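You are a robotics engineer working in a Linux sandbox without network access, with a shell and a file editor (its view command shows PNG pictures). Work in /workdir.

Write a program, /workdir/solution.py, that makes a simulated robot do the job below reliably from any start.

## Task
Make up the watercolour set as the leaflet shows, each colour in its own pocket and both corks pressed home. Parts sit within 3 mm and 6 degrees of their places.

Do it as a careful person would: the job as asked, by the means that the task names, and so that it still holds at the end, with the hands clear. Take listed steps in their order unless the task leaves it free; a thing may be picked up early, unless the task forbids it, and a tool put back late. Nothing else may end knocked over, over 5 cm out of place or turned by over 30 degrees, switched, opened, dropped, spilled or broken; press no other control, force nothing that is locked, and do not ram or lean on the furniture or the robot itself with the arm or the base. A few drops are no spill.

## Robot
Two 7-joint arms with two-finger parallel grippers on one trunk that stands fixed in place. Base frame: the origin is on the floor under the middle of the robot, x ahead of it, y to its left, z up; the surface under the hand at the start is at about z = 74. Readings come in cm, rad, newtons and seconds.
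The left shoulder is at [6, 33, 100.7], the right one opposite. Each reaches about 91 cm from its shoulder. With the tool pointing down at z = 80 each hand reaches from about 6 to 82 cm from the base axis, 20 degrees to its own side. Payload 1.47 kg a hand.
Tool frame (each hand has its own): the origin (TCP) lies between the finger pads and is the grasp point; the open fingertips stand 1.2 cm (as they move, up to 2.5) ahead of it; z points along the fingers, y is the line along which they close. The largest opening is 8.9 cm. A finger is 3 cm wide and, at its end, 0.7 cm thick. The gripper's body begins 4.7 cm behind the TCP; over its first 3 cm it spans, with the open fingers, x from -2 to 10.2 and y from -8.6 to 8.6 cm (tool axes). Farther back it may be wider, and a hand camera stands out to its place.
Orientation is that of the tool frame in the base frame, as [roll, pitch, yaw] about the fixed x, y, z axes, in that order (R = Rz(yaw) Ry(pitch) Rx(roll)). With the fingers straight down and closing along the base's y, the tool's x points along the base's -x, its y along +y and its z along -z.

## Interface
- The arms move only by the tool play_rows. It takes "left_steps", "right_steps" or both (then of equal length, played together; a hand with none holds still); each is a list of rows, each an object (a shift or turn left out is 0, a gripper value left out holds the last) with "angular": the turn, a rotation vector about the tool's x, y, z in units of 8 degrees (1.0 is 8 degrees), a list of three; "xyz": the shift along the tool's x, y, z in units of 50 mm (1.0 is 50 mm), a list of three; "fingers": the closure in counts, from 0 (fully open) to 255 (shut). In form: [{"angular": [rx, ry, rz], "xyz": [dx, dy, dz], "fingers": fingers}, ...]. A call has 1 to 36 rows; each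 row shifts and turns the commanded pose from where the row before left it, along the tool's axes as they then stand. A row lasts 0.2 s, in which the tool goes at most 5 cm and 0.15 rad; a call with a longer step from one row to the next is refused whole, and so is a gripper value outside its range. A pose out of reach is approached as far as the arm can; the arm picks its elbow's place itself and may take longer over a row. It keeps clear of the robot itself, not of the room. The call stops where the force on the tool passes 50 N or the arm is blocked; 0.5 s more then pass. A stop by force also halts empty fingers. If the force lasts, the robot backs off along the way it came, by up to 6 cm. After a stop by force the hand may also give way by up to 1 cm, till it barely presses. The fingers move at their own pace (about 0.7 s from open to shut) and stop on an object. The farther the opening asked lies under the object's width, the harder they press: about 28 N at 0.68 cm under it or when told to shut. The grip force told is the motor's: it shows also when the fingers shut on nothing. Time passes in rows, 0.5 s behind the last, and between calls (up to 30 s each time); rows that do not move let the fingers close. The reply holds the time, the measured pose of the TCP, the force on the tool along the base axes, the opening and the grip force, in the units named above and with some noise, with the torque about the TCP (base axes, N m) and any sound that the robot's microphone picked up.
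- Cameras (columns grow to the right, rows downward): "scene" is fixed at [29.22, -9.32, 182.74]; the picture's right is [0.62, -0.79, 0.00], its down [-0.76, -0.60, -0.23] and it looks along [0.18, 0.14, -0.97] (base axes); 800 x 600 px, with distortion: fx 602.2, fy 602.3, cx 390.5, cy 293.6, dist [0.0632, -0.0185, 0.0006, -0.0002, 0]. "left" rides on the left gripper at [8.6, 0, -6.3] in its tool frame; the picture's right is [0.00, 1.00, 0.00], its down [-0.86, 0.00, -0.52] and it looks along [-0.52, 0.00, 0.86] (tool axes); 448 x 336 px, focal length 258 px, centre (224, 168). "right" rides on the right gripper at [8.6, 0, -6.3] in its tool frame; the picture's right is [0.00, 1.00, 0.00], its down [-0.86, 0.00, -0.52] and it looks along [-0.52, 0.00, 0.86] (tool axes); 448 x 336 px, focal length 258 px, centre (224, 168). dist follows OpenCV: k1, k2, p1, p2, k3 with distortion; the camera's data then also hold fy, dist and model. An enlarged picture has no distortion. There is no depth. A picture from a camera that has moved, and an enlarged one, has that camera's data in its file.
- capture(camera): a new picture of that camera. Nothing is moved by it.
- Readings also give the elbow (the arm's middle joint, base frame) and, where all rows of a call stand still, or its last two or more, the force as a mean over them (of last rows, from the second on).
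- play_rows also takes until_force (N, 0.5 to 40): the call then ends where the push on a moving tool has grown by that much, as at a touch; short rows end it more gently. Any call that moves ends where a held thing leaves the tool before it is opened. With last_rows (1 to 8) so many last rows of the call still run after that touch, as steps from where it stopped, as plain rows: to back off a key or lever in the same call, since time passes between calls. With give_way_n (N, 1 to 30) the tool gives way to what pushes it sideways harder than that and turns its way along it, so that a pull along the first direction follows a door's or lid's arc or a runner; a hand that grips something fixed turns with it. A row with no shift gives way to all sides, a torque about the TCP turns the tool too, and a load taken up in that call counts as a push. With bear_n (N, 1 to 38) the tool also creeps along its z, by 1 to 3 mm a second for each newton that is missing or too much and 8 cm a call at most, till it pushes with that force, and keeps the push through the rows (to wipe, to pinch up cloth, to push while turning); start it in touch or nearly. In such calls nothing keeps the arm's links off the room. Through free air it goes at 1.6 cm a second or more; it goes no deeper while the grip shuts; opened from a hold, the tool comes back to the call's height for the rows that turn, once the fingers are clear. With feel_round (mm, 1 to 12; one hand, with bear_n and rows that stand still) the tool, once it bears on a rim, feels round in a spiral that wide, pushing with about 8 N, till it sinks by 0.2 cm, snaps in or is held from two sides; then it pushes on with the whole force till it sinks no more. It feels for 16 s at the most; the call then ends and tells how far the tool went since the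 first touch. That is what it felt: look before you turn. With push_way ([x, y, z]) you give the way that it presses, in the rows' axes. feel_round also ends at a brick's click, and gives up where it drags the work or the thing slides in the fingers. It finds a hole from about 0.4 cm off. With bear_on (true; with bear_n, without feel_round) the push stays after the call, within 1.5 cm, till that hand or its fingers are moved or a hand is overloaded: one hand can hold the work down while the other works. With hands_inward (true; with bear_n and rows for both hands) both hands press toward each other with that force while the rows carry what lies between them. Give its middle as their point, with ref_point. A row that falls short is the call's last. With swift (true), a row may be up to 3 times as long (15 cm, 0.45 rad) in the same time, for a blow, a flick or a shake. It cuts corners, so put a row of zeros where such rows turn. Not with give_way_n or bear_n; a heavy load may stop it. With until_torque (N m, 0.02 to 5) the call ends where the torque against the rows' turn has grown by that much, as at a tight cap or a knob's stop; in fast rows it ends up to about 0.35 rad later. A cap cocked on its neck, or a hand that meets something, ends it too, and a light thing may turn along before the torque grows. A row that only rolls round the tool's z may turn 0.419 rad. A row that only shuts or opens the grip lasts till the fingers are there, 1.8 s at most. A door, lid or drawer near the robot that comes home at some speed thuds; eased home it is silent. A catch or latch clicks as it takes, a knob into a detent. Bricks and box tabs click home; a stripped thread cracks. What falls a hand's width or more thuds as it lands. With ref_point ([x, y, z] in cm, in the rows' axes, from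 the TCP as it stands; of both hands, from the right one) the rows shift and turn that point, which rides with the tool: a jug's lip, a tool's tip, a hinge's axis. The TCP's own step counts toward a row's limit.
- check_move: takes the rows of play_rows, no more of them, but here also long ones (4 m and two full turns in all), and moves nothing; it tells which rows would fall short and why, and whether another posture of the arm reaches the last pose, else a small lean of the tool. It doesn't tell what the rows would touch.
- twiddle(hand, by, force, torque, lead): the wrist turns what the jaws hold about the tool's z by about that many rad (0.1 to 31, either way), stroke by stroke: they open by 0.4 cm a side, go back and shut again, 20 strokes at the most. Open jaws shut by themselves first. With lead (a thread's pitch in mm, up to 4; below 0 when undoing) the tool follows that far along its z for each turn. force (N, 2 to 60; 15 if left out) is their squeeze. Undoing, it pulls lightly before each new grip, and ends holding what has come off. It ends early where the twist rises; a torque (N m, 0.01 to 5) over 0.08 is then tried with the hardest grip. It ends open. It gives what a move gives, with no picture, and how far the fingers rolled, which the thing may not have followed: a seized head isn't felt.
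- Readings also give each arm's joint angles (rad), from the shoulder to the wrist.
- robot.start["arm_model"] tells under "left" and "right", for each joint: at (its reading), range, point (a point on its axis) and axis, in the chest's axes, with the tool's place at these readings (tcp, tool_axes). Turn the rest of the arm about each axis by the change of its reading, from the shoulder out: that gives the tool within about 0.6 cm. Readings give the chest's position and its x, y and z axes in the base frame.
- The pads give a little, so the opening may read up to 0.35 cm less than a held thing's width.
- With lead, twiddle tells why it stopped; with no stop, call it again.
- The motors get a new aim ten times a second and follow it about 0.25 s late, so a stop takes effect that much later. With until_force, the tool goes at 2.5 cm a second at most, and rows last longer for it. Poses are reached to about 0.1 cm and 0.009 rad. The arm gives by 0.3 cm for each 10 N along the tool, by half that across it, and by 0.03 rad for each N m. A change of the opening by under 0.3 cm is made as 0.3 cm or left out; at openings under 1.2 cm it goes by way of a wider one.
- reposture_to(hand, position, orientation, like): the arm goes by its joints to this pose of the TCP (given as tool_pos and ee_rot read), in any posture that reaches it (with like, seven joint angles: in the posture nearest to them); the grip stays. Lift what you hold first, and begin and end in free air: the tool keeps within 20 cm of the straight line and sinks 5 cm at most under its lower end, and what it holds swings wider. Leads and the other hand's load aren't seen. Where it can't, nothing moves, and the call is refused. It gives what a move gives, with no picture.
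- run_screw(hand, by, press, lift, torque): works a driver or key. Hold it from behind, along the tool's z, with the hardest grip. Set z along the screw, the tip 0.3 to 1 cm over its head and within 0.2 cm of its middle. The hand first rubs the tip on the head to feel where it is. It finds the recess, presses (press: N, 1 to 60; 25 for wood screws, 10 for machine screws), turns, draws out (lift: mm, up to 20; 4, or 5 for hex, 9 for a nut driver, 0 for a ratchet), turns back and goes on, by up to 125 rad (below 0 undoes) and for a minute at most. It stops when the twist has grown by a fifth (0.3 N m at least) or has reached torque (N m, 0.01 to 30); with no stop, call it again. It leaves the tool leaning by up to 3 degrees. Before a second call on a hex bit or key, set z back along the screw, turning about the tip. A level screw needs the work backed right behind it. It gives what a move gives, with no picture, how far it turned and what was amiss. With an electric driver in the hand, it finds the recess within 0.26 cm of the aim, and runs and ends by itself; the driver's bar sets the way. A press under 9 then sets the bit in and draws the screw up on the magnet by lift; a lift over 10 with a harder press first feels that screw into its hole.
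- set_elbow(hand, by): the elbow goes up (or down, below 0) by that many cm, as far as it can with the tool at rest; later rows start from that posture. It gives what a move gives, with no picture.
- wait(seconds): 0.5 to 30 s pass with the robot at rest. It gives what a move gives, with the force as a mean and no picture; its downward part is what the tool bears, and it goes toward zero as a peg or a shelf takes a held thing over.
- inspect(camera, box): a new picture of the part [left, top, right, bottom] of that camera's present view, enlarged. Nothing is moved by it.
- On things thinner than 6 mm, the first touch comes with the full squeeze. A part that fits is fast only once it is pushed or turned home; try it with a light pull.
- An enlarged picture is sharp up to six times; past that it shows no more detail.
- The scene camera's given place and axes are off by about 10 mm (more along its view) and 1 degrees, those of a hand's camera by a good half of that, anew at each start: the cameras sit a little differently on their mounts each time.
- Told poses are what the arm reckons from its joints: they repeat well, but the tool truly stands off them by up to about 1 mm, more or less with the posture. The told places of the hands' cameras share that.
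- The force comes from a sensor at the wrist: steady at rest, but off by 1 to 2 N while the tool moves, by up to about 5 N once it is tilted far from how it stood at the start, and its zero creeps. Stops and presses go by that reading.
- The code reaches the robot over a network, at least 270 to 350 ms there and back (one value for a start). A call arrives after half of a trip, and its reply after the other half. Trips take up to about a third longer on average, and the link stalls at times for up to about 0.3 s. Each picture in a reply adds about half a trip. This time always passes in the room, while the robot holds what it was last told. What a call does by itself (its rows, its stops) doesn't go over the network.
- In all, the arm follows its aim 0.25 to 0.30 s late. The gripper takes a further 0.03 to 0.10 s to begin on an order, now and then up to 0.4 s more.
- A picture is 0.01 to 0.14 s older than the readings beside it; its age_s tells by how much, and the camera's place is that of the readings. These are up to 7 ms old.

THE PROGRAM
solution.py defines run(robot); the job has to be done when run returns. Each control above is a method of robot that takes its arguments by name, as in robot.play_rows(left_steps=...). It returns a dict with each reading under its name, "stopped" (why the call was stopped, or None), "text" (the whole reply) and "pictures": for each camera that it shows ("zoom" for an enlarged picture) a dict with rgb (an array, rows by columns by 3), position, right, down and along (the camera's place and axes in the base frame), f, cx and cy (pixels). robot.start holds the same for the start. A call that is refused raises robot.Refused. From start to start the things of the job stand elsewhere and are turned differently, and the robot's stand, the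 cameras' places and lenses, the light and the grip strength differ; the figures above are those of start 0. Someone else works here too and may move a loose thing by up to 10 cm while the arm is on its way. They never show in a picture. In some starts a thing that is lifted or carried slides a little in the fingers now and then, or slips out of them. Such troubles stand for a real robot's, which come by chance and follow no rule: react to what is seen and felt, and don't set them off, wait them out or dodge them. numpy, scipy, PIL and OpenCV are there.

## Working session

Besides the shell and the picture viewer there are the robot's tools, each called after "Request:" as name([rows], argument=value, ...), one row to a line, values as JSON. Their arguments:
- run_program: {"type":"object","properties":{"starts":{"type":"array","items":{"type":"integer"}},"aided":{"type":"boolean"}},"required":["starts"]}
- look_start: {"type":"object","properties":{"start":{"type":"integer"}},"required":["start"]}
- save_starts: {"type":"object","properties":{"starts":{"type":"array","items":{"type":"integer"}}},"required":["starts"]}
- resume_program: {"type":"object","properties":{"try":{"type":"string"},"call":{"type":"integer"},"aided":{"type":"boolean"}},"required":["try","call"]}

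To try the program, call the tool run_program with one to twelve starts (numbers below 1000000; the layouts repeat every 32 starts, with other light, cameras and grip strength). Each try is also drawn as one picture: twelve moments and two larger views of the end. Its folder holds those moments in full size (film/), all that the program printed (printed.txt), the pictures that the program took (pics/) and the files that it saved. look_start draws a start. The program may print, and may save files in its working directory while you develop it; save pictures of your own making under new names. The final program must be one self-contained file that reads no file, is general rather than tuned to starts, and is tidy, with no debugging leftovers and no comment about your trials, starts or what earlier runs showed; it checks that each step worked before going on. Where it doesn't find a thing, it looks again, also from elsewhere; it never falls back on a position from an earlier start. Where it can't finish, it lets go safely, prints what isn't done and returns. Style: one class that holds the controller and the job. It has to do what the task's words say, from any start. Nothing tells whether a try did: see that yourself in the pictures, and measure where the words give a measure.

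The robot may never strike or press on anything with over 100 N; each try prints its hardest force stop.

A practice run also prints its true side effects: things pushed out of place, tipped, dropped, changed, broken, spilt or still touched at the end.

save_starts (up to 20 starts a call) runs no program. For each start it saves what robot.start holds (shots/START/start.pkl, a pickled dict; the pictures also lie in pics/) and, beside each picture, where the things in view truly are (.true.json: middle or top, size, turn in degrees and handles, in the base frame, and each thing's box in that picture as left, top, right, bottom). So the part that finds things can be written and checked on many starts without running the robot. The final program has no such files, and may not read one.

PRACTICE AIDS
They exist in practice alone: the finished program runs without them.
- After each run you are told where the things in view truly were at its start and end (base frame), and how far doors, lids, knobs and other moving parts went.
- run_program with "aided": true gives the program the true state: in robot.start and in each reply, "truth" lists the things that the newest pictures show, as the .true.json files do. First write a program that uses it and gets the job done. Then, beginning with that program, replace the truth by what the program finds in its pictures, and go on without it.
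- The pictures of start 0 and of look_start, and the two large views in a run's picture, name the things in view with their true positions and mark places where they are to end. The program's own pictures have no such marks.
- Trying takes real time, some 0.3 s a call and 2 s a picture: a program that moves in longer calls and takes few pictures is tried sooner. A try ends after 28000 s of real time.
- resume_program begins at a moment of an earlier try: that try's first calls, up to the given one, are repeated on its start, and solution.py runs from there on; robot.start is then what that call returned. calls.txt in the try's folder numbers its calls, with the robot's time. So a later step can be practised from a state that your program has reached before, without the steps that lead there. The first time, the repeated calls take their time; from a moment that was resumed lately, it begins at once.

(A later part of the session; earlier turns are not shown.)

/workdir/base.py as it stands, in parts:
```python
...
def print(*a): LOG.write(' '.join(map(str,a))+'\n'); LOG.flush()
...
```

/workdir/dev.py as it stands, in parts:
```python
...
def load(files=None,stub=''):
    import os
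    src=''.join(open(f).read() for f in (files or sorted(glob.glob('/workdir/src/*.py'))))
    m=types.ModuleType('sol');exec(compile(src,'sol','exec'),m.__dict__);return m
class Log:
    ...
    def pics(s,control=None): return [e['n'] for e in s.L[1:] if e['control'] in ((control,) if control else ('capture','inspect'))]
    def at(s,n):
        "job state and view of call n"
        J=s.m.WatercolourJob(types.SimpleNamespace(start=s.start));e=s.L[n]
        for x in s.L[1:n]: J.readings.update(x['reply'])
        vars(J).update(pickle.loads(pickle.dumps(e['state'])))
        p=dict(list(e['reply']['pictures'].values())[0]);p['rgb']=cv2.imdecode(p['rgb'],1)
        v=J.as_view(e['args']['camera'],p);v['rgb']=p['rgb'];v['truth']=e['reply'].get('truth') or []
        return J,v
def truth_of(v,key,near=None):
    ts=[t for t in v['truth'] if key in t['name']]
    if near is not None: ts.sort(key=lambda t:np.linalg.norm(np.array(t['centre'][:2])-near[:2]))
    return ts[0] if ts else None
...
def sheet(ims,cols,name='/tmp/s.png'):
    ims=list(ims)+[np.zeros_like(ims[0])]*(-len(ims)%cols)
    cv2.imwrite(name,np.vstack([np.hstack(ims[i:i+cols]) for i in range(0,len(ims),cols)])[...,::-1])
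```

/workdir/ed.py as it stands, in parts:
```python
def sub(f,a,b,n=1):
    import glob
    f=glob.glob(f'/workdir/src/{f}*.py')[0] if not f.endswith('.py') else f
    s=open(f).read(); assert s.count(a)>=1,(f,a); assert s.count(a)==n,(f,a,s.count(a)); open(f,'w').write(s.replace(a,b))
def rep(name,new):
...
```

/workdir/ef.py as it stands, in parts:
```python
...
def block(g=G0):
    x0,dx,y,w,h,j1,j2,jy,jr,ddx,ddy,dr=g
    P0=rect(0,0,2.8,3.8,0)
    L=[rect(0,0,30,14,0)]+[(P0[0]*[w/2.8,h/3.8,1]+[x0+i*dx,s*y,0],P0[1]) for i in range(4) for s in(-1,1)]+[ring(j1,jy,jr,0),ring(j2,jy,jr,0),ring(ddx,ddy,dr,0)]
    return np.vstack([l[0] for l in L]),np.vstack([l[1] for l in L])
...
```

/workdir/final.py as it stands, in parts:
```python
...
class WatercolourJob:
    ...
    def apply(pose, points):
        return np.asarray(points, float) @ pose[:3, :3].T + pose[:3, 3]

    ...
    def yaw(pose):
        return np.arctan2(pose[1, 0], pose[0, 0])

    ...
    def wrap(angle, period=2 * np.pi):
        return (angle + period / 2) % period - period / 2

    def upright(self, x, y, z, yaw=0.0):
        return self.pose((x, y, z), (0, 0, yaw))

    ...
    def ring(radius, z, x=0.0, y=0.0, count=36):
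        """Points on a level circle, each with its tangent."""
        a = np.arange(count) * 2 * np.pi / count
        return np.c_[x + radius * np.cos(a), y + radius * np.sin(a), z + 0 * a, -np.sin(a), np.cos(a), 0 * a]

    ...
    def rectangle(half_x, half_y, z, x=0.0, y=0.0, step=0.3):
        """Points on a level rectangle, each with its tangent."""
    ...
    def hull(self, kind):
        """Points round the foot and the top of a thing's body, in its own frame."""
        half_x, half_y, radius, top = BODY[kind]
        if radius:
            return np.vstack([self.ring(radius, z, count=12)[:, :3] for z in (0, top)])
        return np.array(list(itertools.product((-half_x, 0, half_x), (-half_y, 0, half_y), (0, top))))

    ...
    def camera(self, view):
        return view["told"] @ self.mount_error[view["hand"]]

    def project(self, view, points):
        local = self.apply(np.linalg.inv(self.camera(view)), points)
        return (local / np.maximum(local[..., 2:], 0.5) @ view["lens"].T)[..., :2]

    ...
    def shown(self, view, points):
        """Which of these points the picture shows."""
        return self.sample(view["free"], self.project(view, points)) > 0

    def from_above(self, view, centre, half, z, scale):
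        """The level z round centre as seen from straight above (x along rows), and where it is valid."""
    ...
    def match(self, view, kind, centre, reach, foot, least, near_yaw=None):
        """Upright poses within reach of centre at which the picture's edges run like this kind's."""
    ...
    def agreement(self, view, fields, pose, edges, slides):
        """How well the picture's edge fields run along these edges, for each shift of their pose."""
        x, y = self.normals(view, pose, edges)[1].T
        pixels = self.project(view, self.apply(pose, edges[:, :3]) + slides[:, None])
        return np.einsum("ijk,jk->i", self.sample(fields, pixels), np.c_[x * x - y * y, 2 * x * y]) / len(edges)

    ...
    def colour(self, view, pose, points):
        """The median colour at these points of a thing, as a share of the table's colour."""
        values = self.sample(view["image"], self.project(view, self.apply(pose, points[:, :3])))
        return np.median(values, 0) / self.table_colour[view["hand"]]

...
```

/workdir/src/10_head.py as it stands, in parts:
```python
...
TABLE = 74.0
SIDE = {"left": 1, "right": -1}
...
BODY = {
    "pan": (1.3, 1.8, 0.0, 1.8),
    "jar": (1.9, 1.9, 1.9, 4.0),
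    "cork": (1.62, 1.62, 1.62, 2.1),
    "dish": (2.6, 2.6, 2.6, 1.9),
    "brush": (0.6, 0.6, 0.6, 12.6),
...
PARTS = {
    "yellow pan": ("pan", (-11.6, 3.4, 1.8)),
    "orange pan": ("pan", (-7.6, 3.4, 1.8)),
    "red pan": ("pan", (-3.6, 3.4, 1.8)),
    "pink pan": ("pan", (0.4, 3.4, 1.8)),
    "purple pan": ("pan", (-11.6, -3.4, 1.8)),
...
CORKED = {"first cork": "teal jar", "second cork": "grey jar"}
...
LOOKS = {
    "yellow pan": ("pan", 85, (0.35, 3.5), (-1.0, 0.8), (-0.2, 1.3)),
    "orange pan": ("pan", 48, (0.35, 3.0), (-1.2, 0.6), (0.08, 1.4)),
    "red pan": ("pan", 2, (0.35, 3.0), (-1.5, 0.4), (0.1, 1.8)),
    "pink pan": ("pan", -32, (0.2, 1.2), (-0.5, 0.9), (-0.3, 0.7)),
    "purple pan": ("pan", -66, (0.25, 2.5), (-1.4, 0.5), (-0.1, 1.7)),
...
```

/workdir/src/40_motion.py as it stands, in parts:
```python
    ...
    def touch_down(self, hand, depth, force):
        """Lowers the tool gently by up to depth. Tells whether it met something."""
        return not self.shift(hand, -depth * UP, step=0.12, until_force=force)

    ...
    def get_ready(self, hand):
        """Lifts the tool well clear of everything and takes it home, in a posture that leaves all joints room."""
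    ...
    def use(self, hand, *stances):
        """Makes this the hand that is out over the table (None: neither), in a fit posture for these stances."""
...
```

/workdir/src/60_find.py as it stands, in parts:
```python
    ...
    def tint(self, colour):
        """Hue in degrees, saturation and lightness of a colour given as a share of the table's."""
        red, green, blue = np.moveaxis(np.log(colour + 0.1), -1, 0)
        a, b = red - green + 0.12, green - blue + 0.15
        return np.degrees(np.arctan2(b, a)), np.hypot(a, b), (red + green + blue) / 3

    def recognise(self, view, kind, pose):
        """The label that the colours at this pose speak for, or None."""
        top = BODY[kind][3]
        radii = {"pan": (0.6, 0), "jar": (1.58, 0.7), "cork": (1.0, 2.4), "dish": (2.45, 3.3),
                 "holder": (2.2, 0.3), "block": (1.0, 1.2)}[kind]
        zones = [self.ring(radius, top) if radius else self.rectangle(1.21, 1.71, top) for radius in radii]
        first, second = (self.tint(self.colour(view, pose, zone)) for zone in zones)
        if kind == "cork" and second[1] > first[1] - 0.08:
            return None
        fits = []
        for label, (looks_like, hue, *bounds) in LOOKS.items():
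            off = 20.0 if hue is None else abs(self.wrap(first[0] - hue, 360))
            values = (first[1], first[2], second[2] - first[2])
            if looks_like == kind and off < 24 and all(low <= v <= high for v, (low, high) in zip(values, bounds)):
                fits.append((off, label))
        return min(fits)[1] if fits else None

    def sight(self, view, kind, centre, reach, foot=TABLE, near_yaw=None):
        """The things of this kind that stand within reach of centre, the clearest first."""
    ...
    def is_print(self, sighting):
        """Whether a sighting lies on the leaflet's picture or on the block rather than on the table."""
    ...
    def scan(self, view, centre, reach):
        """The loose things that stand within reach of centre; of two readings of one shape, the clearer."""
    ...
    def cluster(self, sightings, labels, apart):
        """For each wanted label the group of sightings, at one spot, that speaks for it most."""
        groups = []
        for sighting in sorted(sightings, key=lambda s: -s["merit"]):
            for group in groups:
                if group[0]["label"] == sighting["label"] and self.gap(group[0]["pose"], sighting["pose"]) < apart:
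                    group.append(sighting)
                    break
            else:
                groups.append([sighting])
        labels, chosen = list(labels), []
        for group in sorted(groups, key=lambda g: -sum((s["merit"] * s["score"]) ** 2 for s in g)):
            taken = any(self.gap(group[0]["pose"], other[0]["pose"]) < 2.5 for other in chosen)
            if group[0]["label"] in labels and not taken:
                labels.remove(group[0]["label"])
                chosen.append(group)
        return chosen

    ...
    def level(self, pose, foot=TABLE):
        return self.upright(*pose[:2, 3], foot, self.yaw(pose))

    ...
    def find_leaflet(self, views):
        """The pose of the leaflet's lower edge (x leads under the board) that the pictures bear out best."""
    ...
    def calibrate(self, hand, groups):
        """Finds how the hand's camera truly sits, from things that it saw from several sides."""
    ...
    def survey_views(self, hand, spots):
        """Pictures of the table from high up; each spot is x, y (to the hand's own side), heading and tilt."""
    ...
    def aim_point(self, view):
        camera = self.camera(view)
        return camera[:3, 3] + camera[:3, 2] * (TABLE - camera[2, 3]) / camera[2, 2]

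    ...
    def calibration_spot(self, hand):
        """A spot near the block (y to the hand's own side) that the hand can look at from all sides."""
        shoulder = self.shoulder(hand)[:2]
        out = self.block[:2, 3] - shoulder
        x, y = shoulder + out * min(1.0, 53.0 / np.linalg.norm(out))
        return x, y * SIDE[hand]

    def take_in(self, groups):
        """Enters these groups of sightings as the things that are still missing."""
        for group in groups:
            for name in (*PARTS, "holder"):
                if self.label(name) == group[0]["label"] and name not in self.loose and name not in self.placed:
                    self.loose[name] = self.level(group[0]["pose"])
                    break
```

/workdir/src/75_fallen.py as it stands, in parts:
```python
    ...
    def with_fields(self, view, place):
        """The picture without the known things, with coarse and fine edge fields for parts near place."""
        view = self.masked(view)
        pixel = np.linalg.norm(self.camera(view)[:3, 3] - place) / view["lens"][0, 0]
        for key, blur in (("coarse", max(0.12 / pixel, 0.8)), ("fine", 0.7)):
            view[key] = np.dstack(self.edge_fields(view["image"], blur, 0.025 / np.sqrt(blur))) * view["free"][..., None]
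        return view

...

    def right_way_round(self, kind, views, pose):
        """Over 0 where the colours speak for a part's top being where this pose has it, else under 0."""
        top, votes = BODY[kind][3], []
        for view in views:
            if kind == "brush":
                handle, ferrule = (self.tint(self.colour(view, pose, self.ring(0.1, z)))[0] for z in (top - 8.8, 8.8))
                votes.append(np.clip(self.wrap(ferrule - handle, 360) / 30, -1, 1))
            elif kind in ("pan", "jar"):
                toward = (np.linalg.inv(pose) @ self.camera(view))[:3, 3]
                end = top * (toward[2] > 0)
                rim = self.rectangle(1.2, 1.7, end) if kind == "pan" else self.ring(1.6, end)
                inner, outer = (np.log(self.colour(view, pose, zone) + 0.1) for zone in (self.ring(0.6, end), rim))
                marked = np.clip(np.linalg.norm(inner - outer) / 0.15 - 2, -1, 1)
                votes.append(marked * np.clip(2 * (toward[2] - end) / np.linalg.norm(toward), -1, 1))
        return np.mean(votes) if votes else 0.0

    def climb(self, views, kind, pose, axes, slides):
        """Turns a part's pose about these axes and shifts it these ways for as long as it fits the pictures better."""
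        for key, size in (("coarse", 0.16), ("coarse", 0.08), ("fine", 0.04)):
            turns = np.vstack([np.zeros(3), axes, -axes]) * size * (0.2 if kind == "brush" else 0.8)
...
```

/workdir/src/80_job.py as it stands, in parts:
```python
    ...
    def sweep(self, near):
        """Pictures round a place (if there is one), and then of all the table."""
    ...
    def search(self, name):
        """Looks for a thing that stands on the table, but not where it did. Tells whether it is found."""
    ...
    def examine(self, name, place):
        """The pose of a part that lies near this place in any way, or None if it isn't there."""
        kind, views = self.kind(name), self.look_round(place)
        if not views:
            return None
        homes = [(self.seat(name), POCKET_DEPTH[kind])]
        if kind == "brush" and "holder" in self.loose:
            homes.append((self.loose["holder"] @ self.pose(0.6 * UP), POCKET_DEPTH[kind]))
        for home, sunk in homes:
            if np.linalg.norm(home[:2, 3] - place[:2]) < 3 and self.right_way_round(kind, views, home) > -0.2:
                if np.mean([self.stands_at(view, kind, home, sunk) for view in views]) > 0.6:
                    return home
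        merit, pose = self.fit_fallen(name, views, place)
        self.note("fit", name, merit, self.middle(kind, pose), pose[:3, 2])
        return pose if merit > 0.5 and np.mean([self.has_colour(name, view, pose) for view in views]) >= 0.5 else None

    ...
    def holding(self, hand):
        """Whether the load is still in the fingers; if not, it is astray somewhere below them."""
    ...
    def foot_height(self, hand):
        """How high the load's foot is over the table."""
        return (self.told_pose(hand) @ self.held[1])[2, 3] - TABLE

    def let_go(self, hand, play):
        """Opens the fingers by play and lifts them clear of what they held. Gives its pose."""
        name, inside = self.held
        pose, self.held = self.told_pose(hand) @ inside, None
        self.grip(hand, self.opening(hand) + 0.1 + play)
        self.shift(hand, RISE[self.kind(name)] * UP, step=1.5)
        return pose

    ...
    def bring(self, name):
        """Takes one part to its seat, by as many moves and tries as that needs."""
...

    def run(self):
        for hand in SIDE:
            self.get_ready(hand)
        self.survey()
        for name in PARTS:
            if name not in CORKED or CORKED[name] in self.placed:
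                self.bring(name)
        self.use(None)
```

```bash
cd /workdir && sed -n 262,290p src/80_job.py; cat dev.py ed.py sm.sh t34.py t35.py t39.py; ls runs
```

```text
    def let_go(self, hand, play):
        """Opens the fingers by play and lifts them clear of what they held. Gives its pose."""
        name, inside = self.held
        pose, self.held = self.told_pose(hand) @ inside, None
        self.grip(hand, self.opening(hand) + 0.1 + play)
        self.shift(hand, RISE[self.kind(name)] * UP, step=1.5)
        return pose

    def set_down(self, name, hand, stance, play=0.8):
        """Lets the load down till it meets something near this stance, and leaves it there. Gives its pose."""
        self.travel(hand, stance + np.r_[(POCKET_DEPTH[self.kind(name)] + 2) * UP, 0, 0])
        if self.holding(hand):
            self.touch_down(hand, self.stance[hand][2] - stance[2] + 1.5, 4)
            if self.holding(hand):
                return self.let_go(hand, play)
        return None

    def park(self, name, hand, goal, heading):
        """Stands the load on the table at this pose."""
        pose = self.set_down(name, hand, self.carry_stance(goal[:3, 3], heading))
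        if pose is not None and pose[2, 3] < TABLE + 0.4 and name != "brush":
            self.loose[name] = self.level(pose)
        elif pose is not None:
            self.astray[name] = pose[:3, 3]

    def put_aside(self, name, plan):
        """Stands the load on the nearest free spot that the hand reaches; the brush goes back into its holder."""
        hand, grasp = plan["hand"], plan["grasp"]
        goals = [self.upright(*spot, self.outward(hand, spot) - (grasp["turn"] or 0))
import numpy as np,cv2,pickle,glob,json,time,types
np.set_printoptions(suppress=True,precision=2,linewidth=220)
def load(files=None,stub=''):
    import os
    src=''.join(open(f).read() for f in (files or sorted(glob.glob('/workdir/src/*.py'))))
    m=types.ModuleType('sol');exec(compile(src,'sol','exec'),m.__dict__);return m
class Log:
    def __init__(s,d,m=None):
        s.L=pickle.load(open(f'/workdir/runs/{d}/log.pkl','rb'));s.m=m or load();s.start=s.L[0]['reply']
    def pics(s,control=None): return [e['n'] for e in s.L[1:] if e['control'] in ((control,) if control else ('capture','inspect'))]
    def at(s,n):
        "job state and view of call n"
        J=s.m.WatercolourJob(types.SimpleNamespace(start=s.start));e=s.L[n]
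        for x in s.L[1:n]: J.readings.update(x['reply'])
        vars(J).update(pickle.loads(pickle.dumps(e['state'])))
        p=dict(list(e['reply']['pictures'].values())[0]);p['rgb']=cv2.imdecode(p['rgb'],1)
        v=J.as_view(e['args']['camera'],p);v['rgb']=p['rgb'];v['truth']=e['reply'].get('truth') or []
        return J,v
def truth_of(v,key,near=None):
    ts=[t for t in v['truth'] if key in t['name']]
    if near is not None: ts.sort(key=lambda t:np.linalg.norm(np.array(t['centre'][:2])-near[:2]))
    return ts[0] if ts else None
def draw(J,v,pts=(),z=2,mask=False):
    im=v['rgb'].copy()
    if mask: im[v['free']==0]//=2
    im=cv2.resize(im,None,fx=z,fy=z,interpolation=cv2.INTER_CUBIC)
    for P,c in pts:
        for p in (J.project(v,P) if P.shape[-1]==3 else P): cv2.circle(im,tuple(int(round(x*16)) for x in np.clip((p+.5)*z-.5,-999,9999)),14,c,-1,cv2.LINE_AA,4)
    return im
def sheet(ims,cols,name='/tmp/s.png'):
    ims=list(ims)+[np.zeros_like(ims[0])]*(-len(ims)%cols)
    cv2.imwrite(name,np.vstack([np.hstack(ims[i:i+cols]) for i in range(0,len(ims),cols)])[...,::-1])
def sub(f,a,b,n=1):
    import glob
    f=glob.glob(f'/workdir/src/{f}*.py')[0] if not f.endswith('.py') else f
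    s=open(f).read(); assert s.count(a)>=1,(f,a); assert s.count(a)==n,(f,a,s.count(a)); open(f,'w').write(s.replace(a,b))
def rep(name,new):
    "replace a method by name"
    import glob,re
    for f in glob.glob('/workdir/src/*.py'):
        s=open(f).read()
        m=re.search(r'(    @staticmethod\n)?    def '+name+r'\(.*?(?=\n    (def |@|# ---)|\Z)',s,re.S)
        if m:
            t=s[:m.start()]+(new.strip('\n')+'\n' if new else '')+s[m.end()+(0 if new else 1):]
            open(f,'w').write(t);return
    raise KeyError(name)
#!/bin/bash
# short summary of runs
for r in "$@"; do echo "== $r"; grep -E "FAILED|LOST|STOP|REFUSED|NOT SEATED|False|search|put_aside|set_down|Error|None$| None T|NOTE" runs/$r/out.txt | grep -v "brush None" | cut -c1-${W:-200}; grep -E "lowered|pressed" runs/$r/out.txt | awk '{printf "%s ", $0}' | sed -E 's/\[[0-9]+ [0-9]+s\] +//g; s/lowered //g; s/ pan//g; s/\([^)]*\)//g; s/ 0.00 / /g; s/  +/ /g'; echo; done
from dev import *
import sys
m=load()
NM={'yellow':'yellow pan','orange':'orange pan','red':'red pan','pink':'pink pan','purple':'purple pan','blue':'blue pan','green':'green pan','black':'black pan','teal':'teal jar','grey':'grey jar','mixing':'dish','drilled':'holder','cork':'cork'}
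out=[]
for run in sys.argv[2:]:
    G=Log(run,m);P=G.pics();J,_=G.at(P[18]);V=[G.at(n)[1] for n in P[:18]]
    J.leaflet=J.find_leaflet([v for v in V[:8] if J.aim_point(v)[0]>60])
    T={(NM[t['name'].split()[0]],*t['centre'][:2]) for v in V for t in v['truth'] if t['name'].split()[0] in NM}
    for i,v in enumerate(V):
        S=J.scan(v,J.aim_point(v),36 if i<8 else 26)
        ok=lambda s:any(l==s['label'] and np.hypot(x-s['pose'][0,3],y-s['pose'][1,3])<2.5 for l,x,y in T)
        out+=[(run,i,s['label'],ok(s),s['score'],s['merit']/s['score'],s['pose'][:2,3]) for s in S]
        for l,x,y in T:
            top=J.apply(J.upright(x,y,74),J.top_edges(m.LOOKS[l][0])[:,:3])
            if J.shown(v,top).all() and np.hypot(*(J.aim_point(v)[:2]-(x,y)))<(36 if i<8 else 26) and not any(s['label']==l and np.hypot(x-s['pose'][0,3],y-s['pose'][1,3])<2.5 for s in S): out.append((run,i,l,None,0,0,np.array([x,y])))
pickle.dump(out,open(sys.argv[1],'wb'))
from dev import *
m=load();O=pickle.load(open('/tmp/a.pkl','rb'))+pickle.load(open('/tmp/b.pkl','rb'))
for k in ('pan','jar','cork','dish','holder'):
  for hi in (True,False):
    A=[o for o in O if m.LOOKS[o[2]][0]==k and (o[1]<8)==hi]
    t=np.array([o[4:6] for o in A if o[3]]);f=np.array([o[4:6] for o in A if o[3] is not None and not o[3]]).reshape(-1,2)
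    print(k,hi,'true',len(t),'missed',sum(o[3] is None for o in A),'score',np.percentile(t[:,0],[5,25,50]),'share',np.percentile(t[:,1],[5,25,50]),'false',len(f),np.sort(f[:,0])[-4:],f[np.argsort(f[:,0])[-4:],1])
print([(o[0],o[1],o[2],round(o[4],2),o[6].round()) for o in O if o[3] is not None and not o[3] and o[4]>0.68])
for r in sorted({o[0] for o in O}):
    W={}
    for o in O:
        if o[0]==r and o[3] is not False and not (o[3] is not None and not o[3]): W.setdefault(o[2],[]).append(o[4])
    print(r,sorted((round(max(w),2),sum(x>0 for x in w),len(w),l) for l,w in W.items())[:3])
from dev import *
m=load()
for run in ('011_start4','010_start1','010_start17','012_start18','014_start0'):
    G=Log(run,m);P=G.pics();J,_=G.at(P[18])
    for key in ('teal','grey'):
      rows=[]
      for n in P[:18]:
        v=G.at(n)[1];t=truth_of(v,key)
        if not t: continue
        c=np.array(t['centre'])
        for sc,p in J.match(v,'jar',c[:2],2.5,74,0.6)[:1]:
            to=(J.camera(v)-p)[:2,3];to/=np.linalg.norm(to)
            z=[J.tint(J.colour(v,p,J.ring(r,4.0))) for r in (1.58,0.7)]
            rows.append(np.array(z).ravel())
      rows=np.array(rows);print(run,key,len(rows));o=rows[np.argsort(rows[:,1] if key=='teal' else -rows[:,4])][:2];print(o, 'sat2 range',rows[:,4].min(),rows[:,4].max())
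002_start6
004_start0
005_start0
006_start0
007_start1
007_start17
007_start30
008_start0
009_start0
010_start1
010_start17
010_start2
010_start3
011_start18
011_start4
011_start5
011_start8
012_start11
012_start18
012_start21
012_start8
012_start9
013_start0
013_start2
014_start0
014_start2
```

```bash
cd /workdir && grep -E "dish" runs/014_start*/out.txt runs/013_start*/out.txt | grep -E "fit|examine|DROP" | cut -c1-230 | head -30; cat t31.py | head -30
```

```text
runs/014_start0/out.txt:[1013 2712s] DROP dish True [ 56.38 -16.21  83.3    0.89   0.  ]
runs/014_start0/out.txt:[1025 2740s]     fit dish 0.94 [ 56.49 -16.14  77.65] [ 0. -0. -1.]
runs/014_start0/out.txt:[1025 2740s]   examine dish [ 56.53 -16.14  77.55] ([ 56.49 -16.14  77.65] [ 0. -0. -1.]) T[56.4, -16.2, 77.5] y171.0 t0 z[76.6, 78.5]
runs/014_start0/out.txt:[1046 2793s]     fit dish 0.47 [50.42 36.39 76.6 ] [-1.  0.  0.]
runs/014_start0/out.txt:[1046 2793s]   examine dish [48.96 35.02 76.6 ] None T[56.4, -16.2, 77.5] y171.0 t0 z[76.6, 78.5]
runs/014_start0/out.txt:[1052 2814s]     fit dish 0.33 [26.88  8.77 76.6 ] [-0.58  0.81  0.  ]
runs/014_start0/out.txt:[1052 2814s]   examine dish [27.71  9.77 76.6 ] None T[56.4, -16.2, 77.5] y171.0 t0 z[76.6, 78.5]
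runs/014_start0/out.txt:[1058 2830s]     fit dish 0.39 [50.38 28.15 75.4 ] [-1.    0.01 -0.07]
runs/014_start0/out.txt:[1058 2830s]   examine dish [48.96 28.52 76.6 ] None T[56.4, -16.2, 77.5] y171.0 t0 z[76.6, 78.5]
runs/014_start0/out.txt:[1066 2852s]     fit dish 0.30 [55.15  6.84 75.96] [ 0.93  0.33 -0.16]
runs/014_start0/out.txt:[1066 2852s]   examine dish [56.71  5.77 76.6 ] None T[56.4, -16.2, 77.5] y171.0 t0 z[76.6, 78.5]
runs/014_start0/out.txt:[1073 2873s]     fit dish 0.35 [48.27 25.72 76.12] [ 0.99 -0.03  0.11]
runs/014_start0/out.txt:[1073 2873s]   examine dish [48.96 23.77 76.6 ] None T[56.4, -16.2, 77.5] y171.0 t0 z[76.6, 78.5]
runs/014_start0/out.txt:[1083 2904s]     fit dish 0.29 [48.75 25.82 76.12] [ 0.99  0.04 -0.13]
runs/014_start0/out.txt:[1083 2904s]   examine dish [48.71 26.11 76.6 ] None T[56.4, -16.2, 77.5] y171.0 t0 z[76.6, 78.5]
runs/014_start0/out.txt:[1089 2921s]     fit dish 0.39 [50.27 36.68 75.44] [-1.   -0.   -0.06]
runs/014_start0/out.txt:[1089 2921s]   examine dish [48.71 38.86 76.6 ] None T[56.4, -16.2, 77.5] y171.0 t0 z[76.6, 78.5]
from dev import *
m=load()
for run,n0,name in (('012_start8',148,'green pan'),('012_start9',184,'teal jar')):
    G=Log(run,m);ns=[n for n in G.pics() if n>n0][:4];J,_=G.at(ns[1]);V=[G.at(n)[1] for n in ns];kind=J.kind(name)
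    J.astray={name:np.zeros(3)};J.loose.pop(name,None)
    p=np.array(truth_of(V[1],name.split()[0])['centre'])
    t0=time.time();mer,P=J.fit_fallen(name,V[1:],p);print('%.1fs'%(time.time()-t0),mer,J.middle(kind,P),P[:3,2])
    t0=time.time();pl=J.plan_turn(name,P);print('%.1fs'%(time.time()-t0),pl)
    J.astray={'brush':np.zeros(3)}
    for yaw in np.arange(0,6.28,0.8):
        P=J.upright(*p[:2],74.6,yaw)@J.pose(turn=(0,np.pi/2,0))@J.pose((0,0,-6.3))
        t0=time.time();pl=J.plan_raising('brush',P) or J.plan_turn('brush',P);print('%.1fs'%(time.time()-t0),pl and (pl['cost'],pl['stance'],pl['goal'],pl.get('grasp')))
```

```bash
cd /workdir && cat > t40.py <<'E'
from dev import *
m=load()
G=Log('014_start0',m);ns=[n for n in G.pics() if 1013<n<=1025];print(ns)
ims=[]
for n in ns[-4:]:
    J,v=G.at(n);c=J.project(v,np.array([[56.4,-16.2,77.5]]))[0].astype(int)
    im=cv2.copyMakeBorder(v['rgb'],80,80,80,80,0)[c[1]:c[1]+160,c[0]:c[0]+160];ims.append(cv2.resize(im,None,fx=2.5,fy=2.5,interpolation=cv2.INTER_CUBIC))
    v=J.with_fields(v,np.array([56.4,-16.2,77.5]));P=J.upright(56.49,-16.14,76.7)
    print([J.agreement(v,v['fine'],P,J.ring(r,1.9),np.zeros((1,3)))[0].round(2) for r in (2.6,2.45,2.4,2.35,2.3,2.25,2.2,2.1,1.8)])
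sheet(ims,4)
E
python3 t40.py
```

```text
[1017, 1019, 1021, 1023, 1025]
[np.float64(0.98), np.float64(0.7), np.float64(0.66), np.float64(0.8), np.float64(0.92), np.float64(0.94), np.float64(0.92), np.float64(0.73), np.float64(0.35)]
[np.float64(0.98), np.float64(0.76), np.float64(0.67), np.float64(0.78), np.float64(0.91), np.float64(0.95), np.float64(0.94), np.float64(0.79), np.float64(0.3)]
[np.float64(0.95), np.float64(0.78), np.float64(0.77), np.float64(0.78), np.float64(0.84), np.float64(0.9), np.float64(0.89), np.float64(0.64), np.float64(0.3)]
[np.float64(0.94), np.float64(0.77), np.float64(0.78), np.float64(0.81), np.float64(0.87), np.float64(0.91), np.float64(0.91), np.float64(0.71), np.float64(0.16)]
```

View /tmp/s.png

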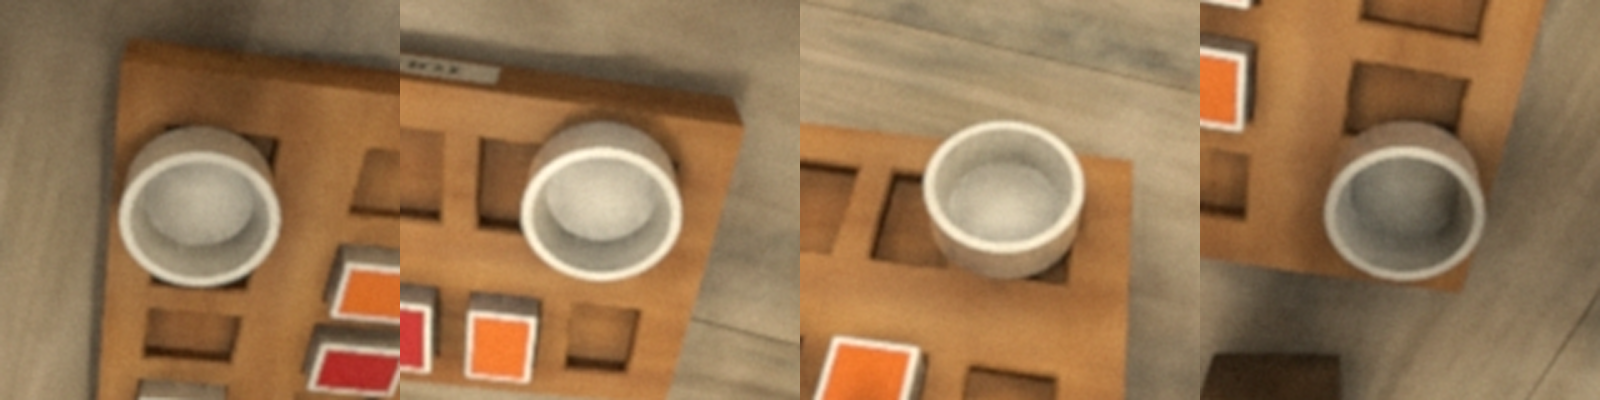

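```bash
cd /workdir && cat > e50.py <<'E'
from ed import *
# jar colours
sub('60','''        if kind == "cork" and second[1] > first[1] - 0.08:
            return None
''','''        if kind == "cork" and second[1] > first[1] - 0.08:
            return None
        if kind == "jar" and second[1] > 0.22 and abs(second[0]) > 156:     # glare can pale a teal rim
            first = (*second[:2], first[2])
''')
sub('60','''-sum((s["merit"] * s["score"]) ** 2 for s in g)''','''-sum(s["merit"] * s["score"] ** 7 for s in g)''')
rep('survey','''
    def find_block(self, views):
        """The block's pose from these pictures, or from further ones; None if none shows it."""
        blocks = []
        for view in itertools.chain(sorted(views, key=lambda v: abs(self.aim_point(v)[1])), self.sweep(None)):
            blocks += [s for s in self.sight(view, "block", self.aim_point(view), 30) if not self.is_print(s)]
            if sum(s["merit"] > 0.35 for s in blocks) > 1:
                break
        return self.level(max(blocks, key=lambda s: s["merit"])["pose"]) if blocks else None

    def survey(self):
        """Finds the block, the leaflet and the parts. Tells whether the job can begin."""
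        high = ((52, 40, 44, 0, 31), (73, 36, 44, 0, 38), (71, 8, 44, 0, 38), (50, 10, 44, 0, 31))
        views = []
        for hand in SIDE:
            views += self.survey_views(hand, high)
            patches = [self.from_above(view, (58, 10 * SIDE[hand]), 20, TABLE, 0.5) for view in views[-len(high):]]
            self.table_colour[hand] = np.median(np.vstack([image[valid > 0] for image, valid, _ in patches]), 0)
        self.leaflet = self.find_leaflet([view for view in views if self.aim_point(view)[0] > 60])
        self.block = self.find_block(views)
        if self.block is None:
            return False
        labels = [self.label(name) for name in PARTS] + ["holder"]
        groups = self.cluster([s for view in views for s in self.scan(view, self.aim_point(view), 36)], labels, 3.0)
        self.take_in(groups)
        self.calibrate_hands(views, groups)
        self.loose = {}
        self.take_in([group for group in groups if len(group) > 1])
        for name in ("holder", *PARTS):
            if name != "brush" and name not in self.loose:
                self.search(name)
        self.table_outline = cv2.convexHull(np.float32(
            [*(pose[:2, 3] for pose in self.loose.values()), *self.apply(self.block, self.hull("block"))[:, :2]]))
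        return True

    def calibrate_hands(self, views, groups):
        """Looks at the things from more sides, calibrates both hand cameras on them and measures them anew."""
        for hand in reversed(SIDE):
            x, y = self.calibration_spot(hand)
            turned = [(x, y, 30, heading, tilt) for heading, tilt in ((-95, 0), (-50, 30), (0, 0), (50, 30), (95, 0))]
            for view in self.survey_views(hand, turned):
                views.append(view)
                for group in groups:
                    label, pose = group[0]["label"], group[0]["pose"]
                    if self.shown(view, pose[None, :3, 3])[0]:
                        group += [s for s in self.sight(view, LOOKS[label][0], pose[:2, 3], 3.0)
                                  if s["label"] == label and s["merit"] > 0.4][:1]
        blocks = [s for view in views
                  for s in self.sight(view, "block", self.block[:2, 3], 3.0, near_yaw=self.yaw(self.block))[:1]]
        if blocks:
            groups = groups + [blocks]
        for hand in SIDE:
            self.calibrate(hand, groups)
        for group in groups:
            best = max(group, key=lambda s: s["merit"])
            kind = LOOKS[best["label"]][0]
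            again = self.sight(best["view"], kind, best["pose"][:2, 3], 2.5, near_yaw=self.yaw(best["pose"]))
            group[0] = again[0] if again else best
        if blocks:
            self.block = self.level(blocks[0]["pose"])
''')
rep('right_way_round','''
    def right_way_round(self, kind, views, pose):
        """Over 0 where the colours speak for a part's top being where this pose has it, else under 0."""
        top, votes = BODY[kind][3], []
        for view in views:
            if kind == "brush":
                handle, ferrule = (self.tint(self.colour(view, pose, self.ring(0.1, z)))[0] for z in (top - 8.8, 8.8))
                votes.append(np.clip(self.wrap(ferrule - handle, 360) / 30, -1, 1))
            elif kind != "cork":
                toward = (np.linalg.inv(pose) @ self.camera(view))[:3, 3]
                end = top * (toward[2] > 0)
                zones = {"pan": (self.ring(0.6, end), self.rectangle(1.2, 1.7, end)),
                         "jar": (self.ring(0.6, end), self.ring(1.6, end)),
                         "dish": (self.ring(1.9, end), self.ring(2.45, end))}[kind]
                inner, rim = (np.log(self.colour(view, pose, zone) + 0.1) for zone in zones)
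                marked = np.clip(np.linalg.norm(inner - rim) / 0.15 - (1.3 if kind == "dish" else 2), -1, 1)
                votes.append(marked * np.clip(2 * (toward[2] - end) / np.linalg.norm(toward), -1, 1))
        return np.mean(votes) if votes else 0.0
''')
sub('80','''    def run(self):
        for hand in SIDE:
            self.get_ready(hand)
        self.survey()
        for name in PARTS:
            if name not in CORKED or CORKED[name] in self.placed:
                self.bring(name)
        self.use(None)
''','''    def give_up_load(self):
        """Lets down what the hand still holds, right where it is, and lets go of it."""
        if self.held and self.holding(self.hand):
            self.touch_down(self.hand, self.foot_height(self.hand) + 1.5, 4)
            self.let_go(self.hand, 1.0)

    def run(self):
        for hand in SIDE:
            self.get_ready(hand)
        if self.survey():
            for name in PARTS:
                if name not in CORKED or CORKED[name] in self.placed:
                    try:
                        self.bring(name)
                    except self.robot.Refused as refusal:
                        print(f"A move with the {name} was refused: {refusal}")
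                    self.give_up_load()
        self.use(None)
        missing = [name for name in PARTS if name not in self.placed]
        if missing:
            print("Not done: " + ", ".join(missing))
''')
E
python3 e50.py && cat > t41.py <<'E'
from dev import *
import sys,collections
m=load();C=collections.Counter()
for run in sys.argv[1:]:
    G=Log(run,m);P=G.pics('capture');J,_=G.at(P[18])
    for n in P[:18]+P[18::3]:
        v=G.at(n)[1]
        for key in ('teal','grey'):
            t=truth_of(v,key)
            if not t or abs(t['foot_top_z'][0]-74)>0.1 or t['tilt']>3: continue
            for sc,p in J.match(v,'jar',np.array(t['centre'][:2]),2.5,74,0.65)[:1]:
                r=J.recognise(v,'jar',p);C[key,r]+=1
                if r and key not in r: print(run,n,key,[np.array(J.tint(J.colour(v,p,J.ring(r,4.0)))) for r in (1.58,0.7)])
print(C)
E
python3 t41.py 011_start4 010_start1 010_start17 012_start18 014_start0 012_start9 012_start8 010_start2 011_start5 012_start21 012_start11 010_start3
```

```text
010_start17 44 teal [array([-117.14,    0.04,    0.36], dtype=float32), array([124.37,   0.16,  -0.87], dtype=float32)]
012_start18 19 teal [array([-123.38,    0.16,    0.66], dtype=float32), array([-127.5 ,    0.1 ,    0.14], dtype=float32)]
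Counter({('teal', 'teal jar'): 103, ('grey', 'grey jar'): 61, ('teal', None): 3, ('grey', None): 3, ('teal', 'grey jar'): 2})
```

```bash
cd /workdir && cat > e51.py <<'E'
from ed import *
sub('60','''        if kind == "jar" and second[1] > 0.22 and abs(second[0]) > 156:     # glare can pale a teal rim
            first = (*second[:2], first[2])
''','''        if kind == "jar":       # glare can pale a teal rim, but not all of the jar at once
            toward = (np.linalg.inv(pose) @ self.camera(view))[:2, 3]
            wall = self.ring(1.85, 2.4)
            wall = self.tint(self.colour(view, pose, wall[np.argsort(wall[:, :2] @ toward)[-9:]]))
            for hue, saturation, _ in (second, wall):
                if saturation > 0.22 and abs(hue) > 156:
                    first = (hue, saturation, first[2])
''')
E
python3 e51.py && sed -i 's/for r in (1.58,0.7)\])/for r in (1.58,0.7)],J.tint(J.colour(v,p,(lambda w:w[np.argsort(w[:,:2]@(J.camera(v)-p)[:2,3])[-9:]])(J.ring(1.85,2.4)))))/; s/if r and key not in r:/if not r or key not in r:/' t41.py && python3 t41.py 011_start4 010_start1 010_start17 012_start18 014_start0 012_start9 012_start8 010_start2 011_start5 012_start21 012_start11 010_start3 | sed 's/, dtype=float32//g; s/np.float32//g; s/array//g'
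```

```text
011_start4 15 teal [([-123.97,    0.2 ,    0.49]), ([-121.14,    0.17,    0.5 ])] ((124.72459), (0.09686327), (-0.120301165))
012_start18 19 teal [([-123.38,    0.16,    0.66]), ([-127.5 ,    0.1 ,    0.14])] ((149.40097), (0.14294088), (-0.13624334))
014_start0 126 grey [([69.29,  0.34,  0.31]), ([83.67,  1.46, -0.07])] ((56.69235), (0.06260859), (0.11675606))
014_start0 482 teal [([-125.7 ,    0.11,    0.7 ]), ([163.14,   0.37,  -1.01])] ((144.87816), (0.17345844), (-0.38130274))
014_start0 524 teal [([-124.14,    0.09,    0.72]), ([166.23,   0.34,  -0.83])] ((154.7245), (0.1922191), (-0.2968844))
012_start11 19 grey [([-106.6 ,    0.19,    0.26]), ([-111.54,    0.2 ,    0.47])] ((-0.14976758), (0.024444448), (-0.21499765))
012_start11 25 grey [([-111.83,    0.18,    0.4 ]), ([-110.9 ,    0.17,   -0.39])] ((-64.13087), (0.020826746), (0.17330629))
Counter({('teal', 'teal jar'): 104, ('grey', 'grey jar'): 61, ('teal', None): 3, ('grey', None): 3, ('teal', 'grey jar'): 1})
```

```bash
cd /workdir && grep -H -B1 LOST runs/00*/out.txt runs/01[0-2]*/out.txt | cut -c1-200 | head -50; grep -E "fit |examine" runs/014_start*/out.txt | grep -A1 -E "fit .* 0\.(5|6)" | cut -c1-220
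```

```text
runs/011_start5/out.txt-[46 112s]   observe (second cork <37.52 -14.23 74.00 y6.9 t0.0> T[37.5, -14.2, 75.0] y153.0 t0 z[74.0, 76.1]) (black pan <38.13 -7.15 74.00 y13.8 t0.0> T[37.3, -6.7, 74.9] y104
runs/011_start5/out.txt:[49 118s]   holding LOST 2.79
--
runs/012_start21/out.txt-[196 432s]   travel FAILED right [ 65.45 -11.66  82.65   1.62   0.21] [57.75  6.3  82.6   1.39  0.21] (-2.16 -0.72 2.67 1.56 0.61 0.86 -1.15)
runs/012_start21/out.txt:[196 432s]   holding LOST 2.81
--
runs/012_start8/out.txt-[148 310s]   travel FAILED left [63.08  1.87 82.47  0.04  0.  ] [60.07 42.16 82.47  0.96  0.  ] (-0.89 0.61 0.83 1.86 -0.56 0.93 1.17)
runs/012_start8/out.txt:[148 310s]   holding LOST 2.80
--
runs/012_start9/out.txt-[74 163s]   observe (red pan <59.92 34.18 74.00 y102.0 t0.0> T[60.0, 34.2, 74.9] y-78.0 t0 z[74.0, 75.8])
runs/012_start9/out.txt:[77 168s]   holding LOST 2.79
--
runs/012_start9/out.txt-[184 379s]   travel FAILED right [64.34  8.33 83.11  0.88  0.1 ] [ 58.29 -26.85  83.12   0.14   0.1 ] (-0.90 0.62 1.10 2.05 -0.78 0.83 0.50)
runs/012_start9/out.txt:[184 379s]   holding LOST 3.00
runs/014_start0/out.txt:[90 234s]     fit yellow pan 0.62 [ 47.76 -11.9   77.72] [ 0.16  0.06 -0.99]
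runs/014_start0/out.txt:[90 234s]   examine yellow pan [ 48.06 -11.87  77.5 ] ([ 47.76 -11.9   77.72] [ 0.16  0.06 -0.99]) T[40.8, -31.8, 78.9] y159.0 t0 z[78.0, 79.8]
--
runs/014_start0/out.txt:[138 382s]     fit yellow pan 0.61 [ 40.74 -31.57  75.38] [-0.93  0.36 -0.06]
runs/014_start0/out.txt:[138 382s]   examine yellow pan [ 38.94 -33.45  74.9 ] ([ 40.74 -31.57  75.38] [-0.93  0.36 -0.06]) T[40.8, -31.8, 78.9] y159.0 t0 z[78.0, 79.8]
runs/014_start0/out.txt:[156 435s]     fit yellow pan 0.74 [ 43.38 -36.1   75.3 ] [ 0.66 -0.75 -0.  ]
runs/014_start0/out.txt:[156 435s]   examine yellow pan [ 43.29 -36.05  75.3 ] ([ 43.38 -36.1   75.3 ] [ 0.66 -0.75 -0.  ]) T[43.4, -36.2, 75.3] y-32.0 t90 z[74.0, 76.6]
--
runs/014_start0/out.txt:[311 826s]     fit orange pan 0.61 [ 58.71 -24.62  75.8 ] [ 0.75 -0.66  0.  ]
runs/014_start0/out.txt:[311 826s]   examine orange pan [ 58.71 -24.53  75.8 ] ([ 58.71 -24.62  75.8 ] [ 0.75 -0.66  0.  ]) T[58.8, -24.7, 75.8] y-130.0 t90 z[74.0, 77.6]
--
runs/014_start0/out.txt:[436 1172s]     fit pink pan 0.59 [66.25 -4.01 74.9 ] [ 0.  0. -1.]
runs/014_start0/out.txt:[436 1172s]   examine pink pan [66.28 -3.87 74.9 ] ([66.25 -4.01 74.9 ] [ 0.  0. -1.]) T[66.2, -4.0, 74.9] y73.0 t180 z[74.0, 75.9]
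runs/014_start0/out.txt:[448 1214s]     fit pink pan 0.61 [66.22 -4.03 74.9 ] [-0. -0. -1.]
runs/014_start0/out.txt:[448 1214s]   examine pink pan [66.01 -4.11 74.9 ] ([66.22 -4.03 74.9 ] [-0. -0. -1.]) T[66.2, -4.0, 74.9] y73.0 t180 z[74.0, 75.9]
runs/014_start0/out.txt:[462 1258s]     fit pink pan 0.61 [66.24 -4.02 74.9 ] [-0. -0. -1.]
runs/014_start0/out.txt:[462 1258s]   examine pink pan [66.07 -4.06 74.9 ] ([66.24 -4.02 74.9 ] [-0. -0. -1.]) T[66.2, -4.0, 74.9] y73.0 t180 z[74.0, 75.9]
runs/014_start0/out.txt:[476 1301s]     fit pink pan 0.61 [66.2  -3.99 74.9 ] [ 0.  0. -1.]
runs/014_start0/out.txt:[476 1301s]   examine pink pan [66.26 -3.9  74.9 ] ([66.2  -3.99 74.9 ] [ 0.  0. -1.]) T[66.2, -4.0, 74.9] y73.0 t180 z[74.0, 75.9]
runs/014_start0/out.txt:[490 1346s]     fit pink pan 0.58 [66.21 -4.02 74.9 ] [-0. -0. -1.]
runs/014_start0/out.txt:[490 1346s]   examine pink pan [66.25 -4.02 74.9 ] ([66.21 -4.02 74.9 ] [-0. -0. -1.]) T[66.2, -4.0, 74.9] y73.0 t180 z[74.0, 75.9]
runs/014_start0/out.txt:[504 1388s]     fit pink pan 0.61 [66.26 -3.96 74.9 ] [ 0.  0. -1.]
runs/014_start0/out.txt:[504 1388s]   examine pink pan [66.11 -3.99 74.9 ] ([66.26 -3.96 74.9 ] [ 0.  0. -1.]) T[66.2, -4.0, 74.9] y73.0 t180 z[74.0, 75.9]
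runs/014_start0/out.txt:[518 1433s]     fit pink pan 0.58 [66.26 -4.01 74.9 ] [ 0.  0. -1.]
runs/014_start0/out.txt:[518 1433s]   examine pink pan [66.21 -3.91 74.9 ] ([66.26 -4.01 74.9 ] [ 0.  0. -1.]) T[66.2, -4.0, 74.9] y73.0 t180 z[74.0, 75.9]
runs/014_start0/out.txt:[532 1478s]     fit pink pan 0.60 [66.21 -4.   74.9 ] [ 0.  0. -1.]
runs/014_start0/out.txt:[532 1478s]   examine pink pan [66.12 -4.11 74.9 ] ([66.21 -4.   74.9 ] [ 0.  0. -1.]) T[66.2, -4.0, 74.9] y73.0 t180 z[74.0, 75.9]
runs/014_start0/out.txt:[546 1520s]     fit pink pan 0.59 [66.23 -4.   74.9 ] [ 0.  0. -1.]
runs/014_start0/out.txt:[546 1520s]   examine pink pan [66.14 -3.86 74.9 ] ([66.23 -4.   74.9 ] [ 0.  0. -1.]) T[66.2, -4.0, 74.9] y73.0 t180 z[74.0, 75.9]
runs/014_start0/out.txt:[560 1564s]     fit pink pan 0.61 [66.2  -3.95 74.9 ] [ 0.  0. -1.]
runs/014_start0/out.txt:[560 1564s]   examine pink pan [66.11 -4.02 74.9 ] ([66.2  -3.95 74.9 ] [ 0.  0. -1.]) T[66.2, -4.0, 74.9] y73.0 t180 z[74.0, 75.9]
runs/014_start0/out.txt:[574 1607s]     fit pink pan 0.61 [66.28 -3.99 74.9 ] [ 0.  0. -1.]
runs/014_start0/out.txt:[574 1607s]   examine pink pan [66.15 -4.07 74.9 ] ([66.28 -3.99 74.9 ] [ 0.  0. -1.]) T[66.2, -4.0, 74.9] y73.0 t180 z[74.0, 75.9]
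runs/014_start0/out.txt:[588 1650s]     fit pink pan 0.60 [66.23 -4.   74.9 ] [-0. -0. -1.]
runs/014_start0/out.txt:[588 1650s]   examine pink pan [66.18 -4.11 74.9 ] ([66.23 -4.   74.9 ] [-0. -0. -1.]) T[66.2, -4.0, 74.9] y73.0 t180 z[74.0, 75.9]
--
runs/014_start0/out.txt:[723 1957s]     fit teal jar 0.69 [45.47 -6.96 78.5 ] [0. 0. 1.]
runs/014_start0/out.txt:[723 1957s]   examine teal jar [45.43 -7.   78.6 ] ([45.47 -6.96 78.5 ] [0. 0. 1.]) T[45.6, -7.0, 78.6] y127.0 t0 z[76.6, 80.6]
runs/014_start0/out.txt:[745 2017s]     fit teal jar 0.69 [ 51.83 -36.6   76.  ] [ 0.  0. -1.]
runs/014_start0/out.txt:[745 2017s]   examine teal jar [ 51.66 -36.68  76.  ] ([ 51.83 -36.6   76.  ] [ 0.  0. -1.]) T[51.7, -36.6, 76.0] y58.0 t180 z[74.0, 78.0]
--
runs/014_start0/out.txt:[1109 2983s]     fit brush 0.67 [ 38.15 -10.97  74.6 ] [-0.39 -0.92  0.  ]
runs/014_start0/out.txt:[1109 2983s]   examine brush [ 38.3  -10.75  74.6 ] ([ 38.15 -10.97  74.6 ] [-0.39 -0.92  0.  ]) T[38.2, -10.9, 74.6] y157.0 t90 z[73.7, 75.5]
```

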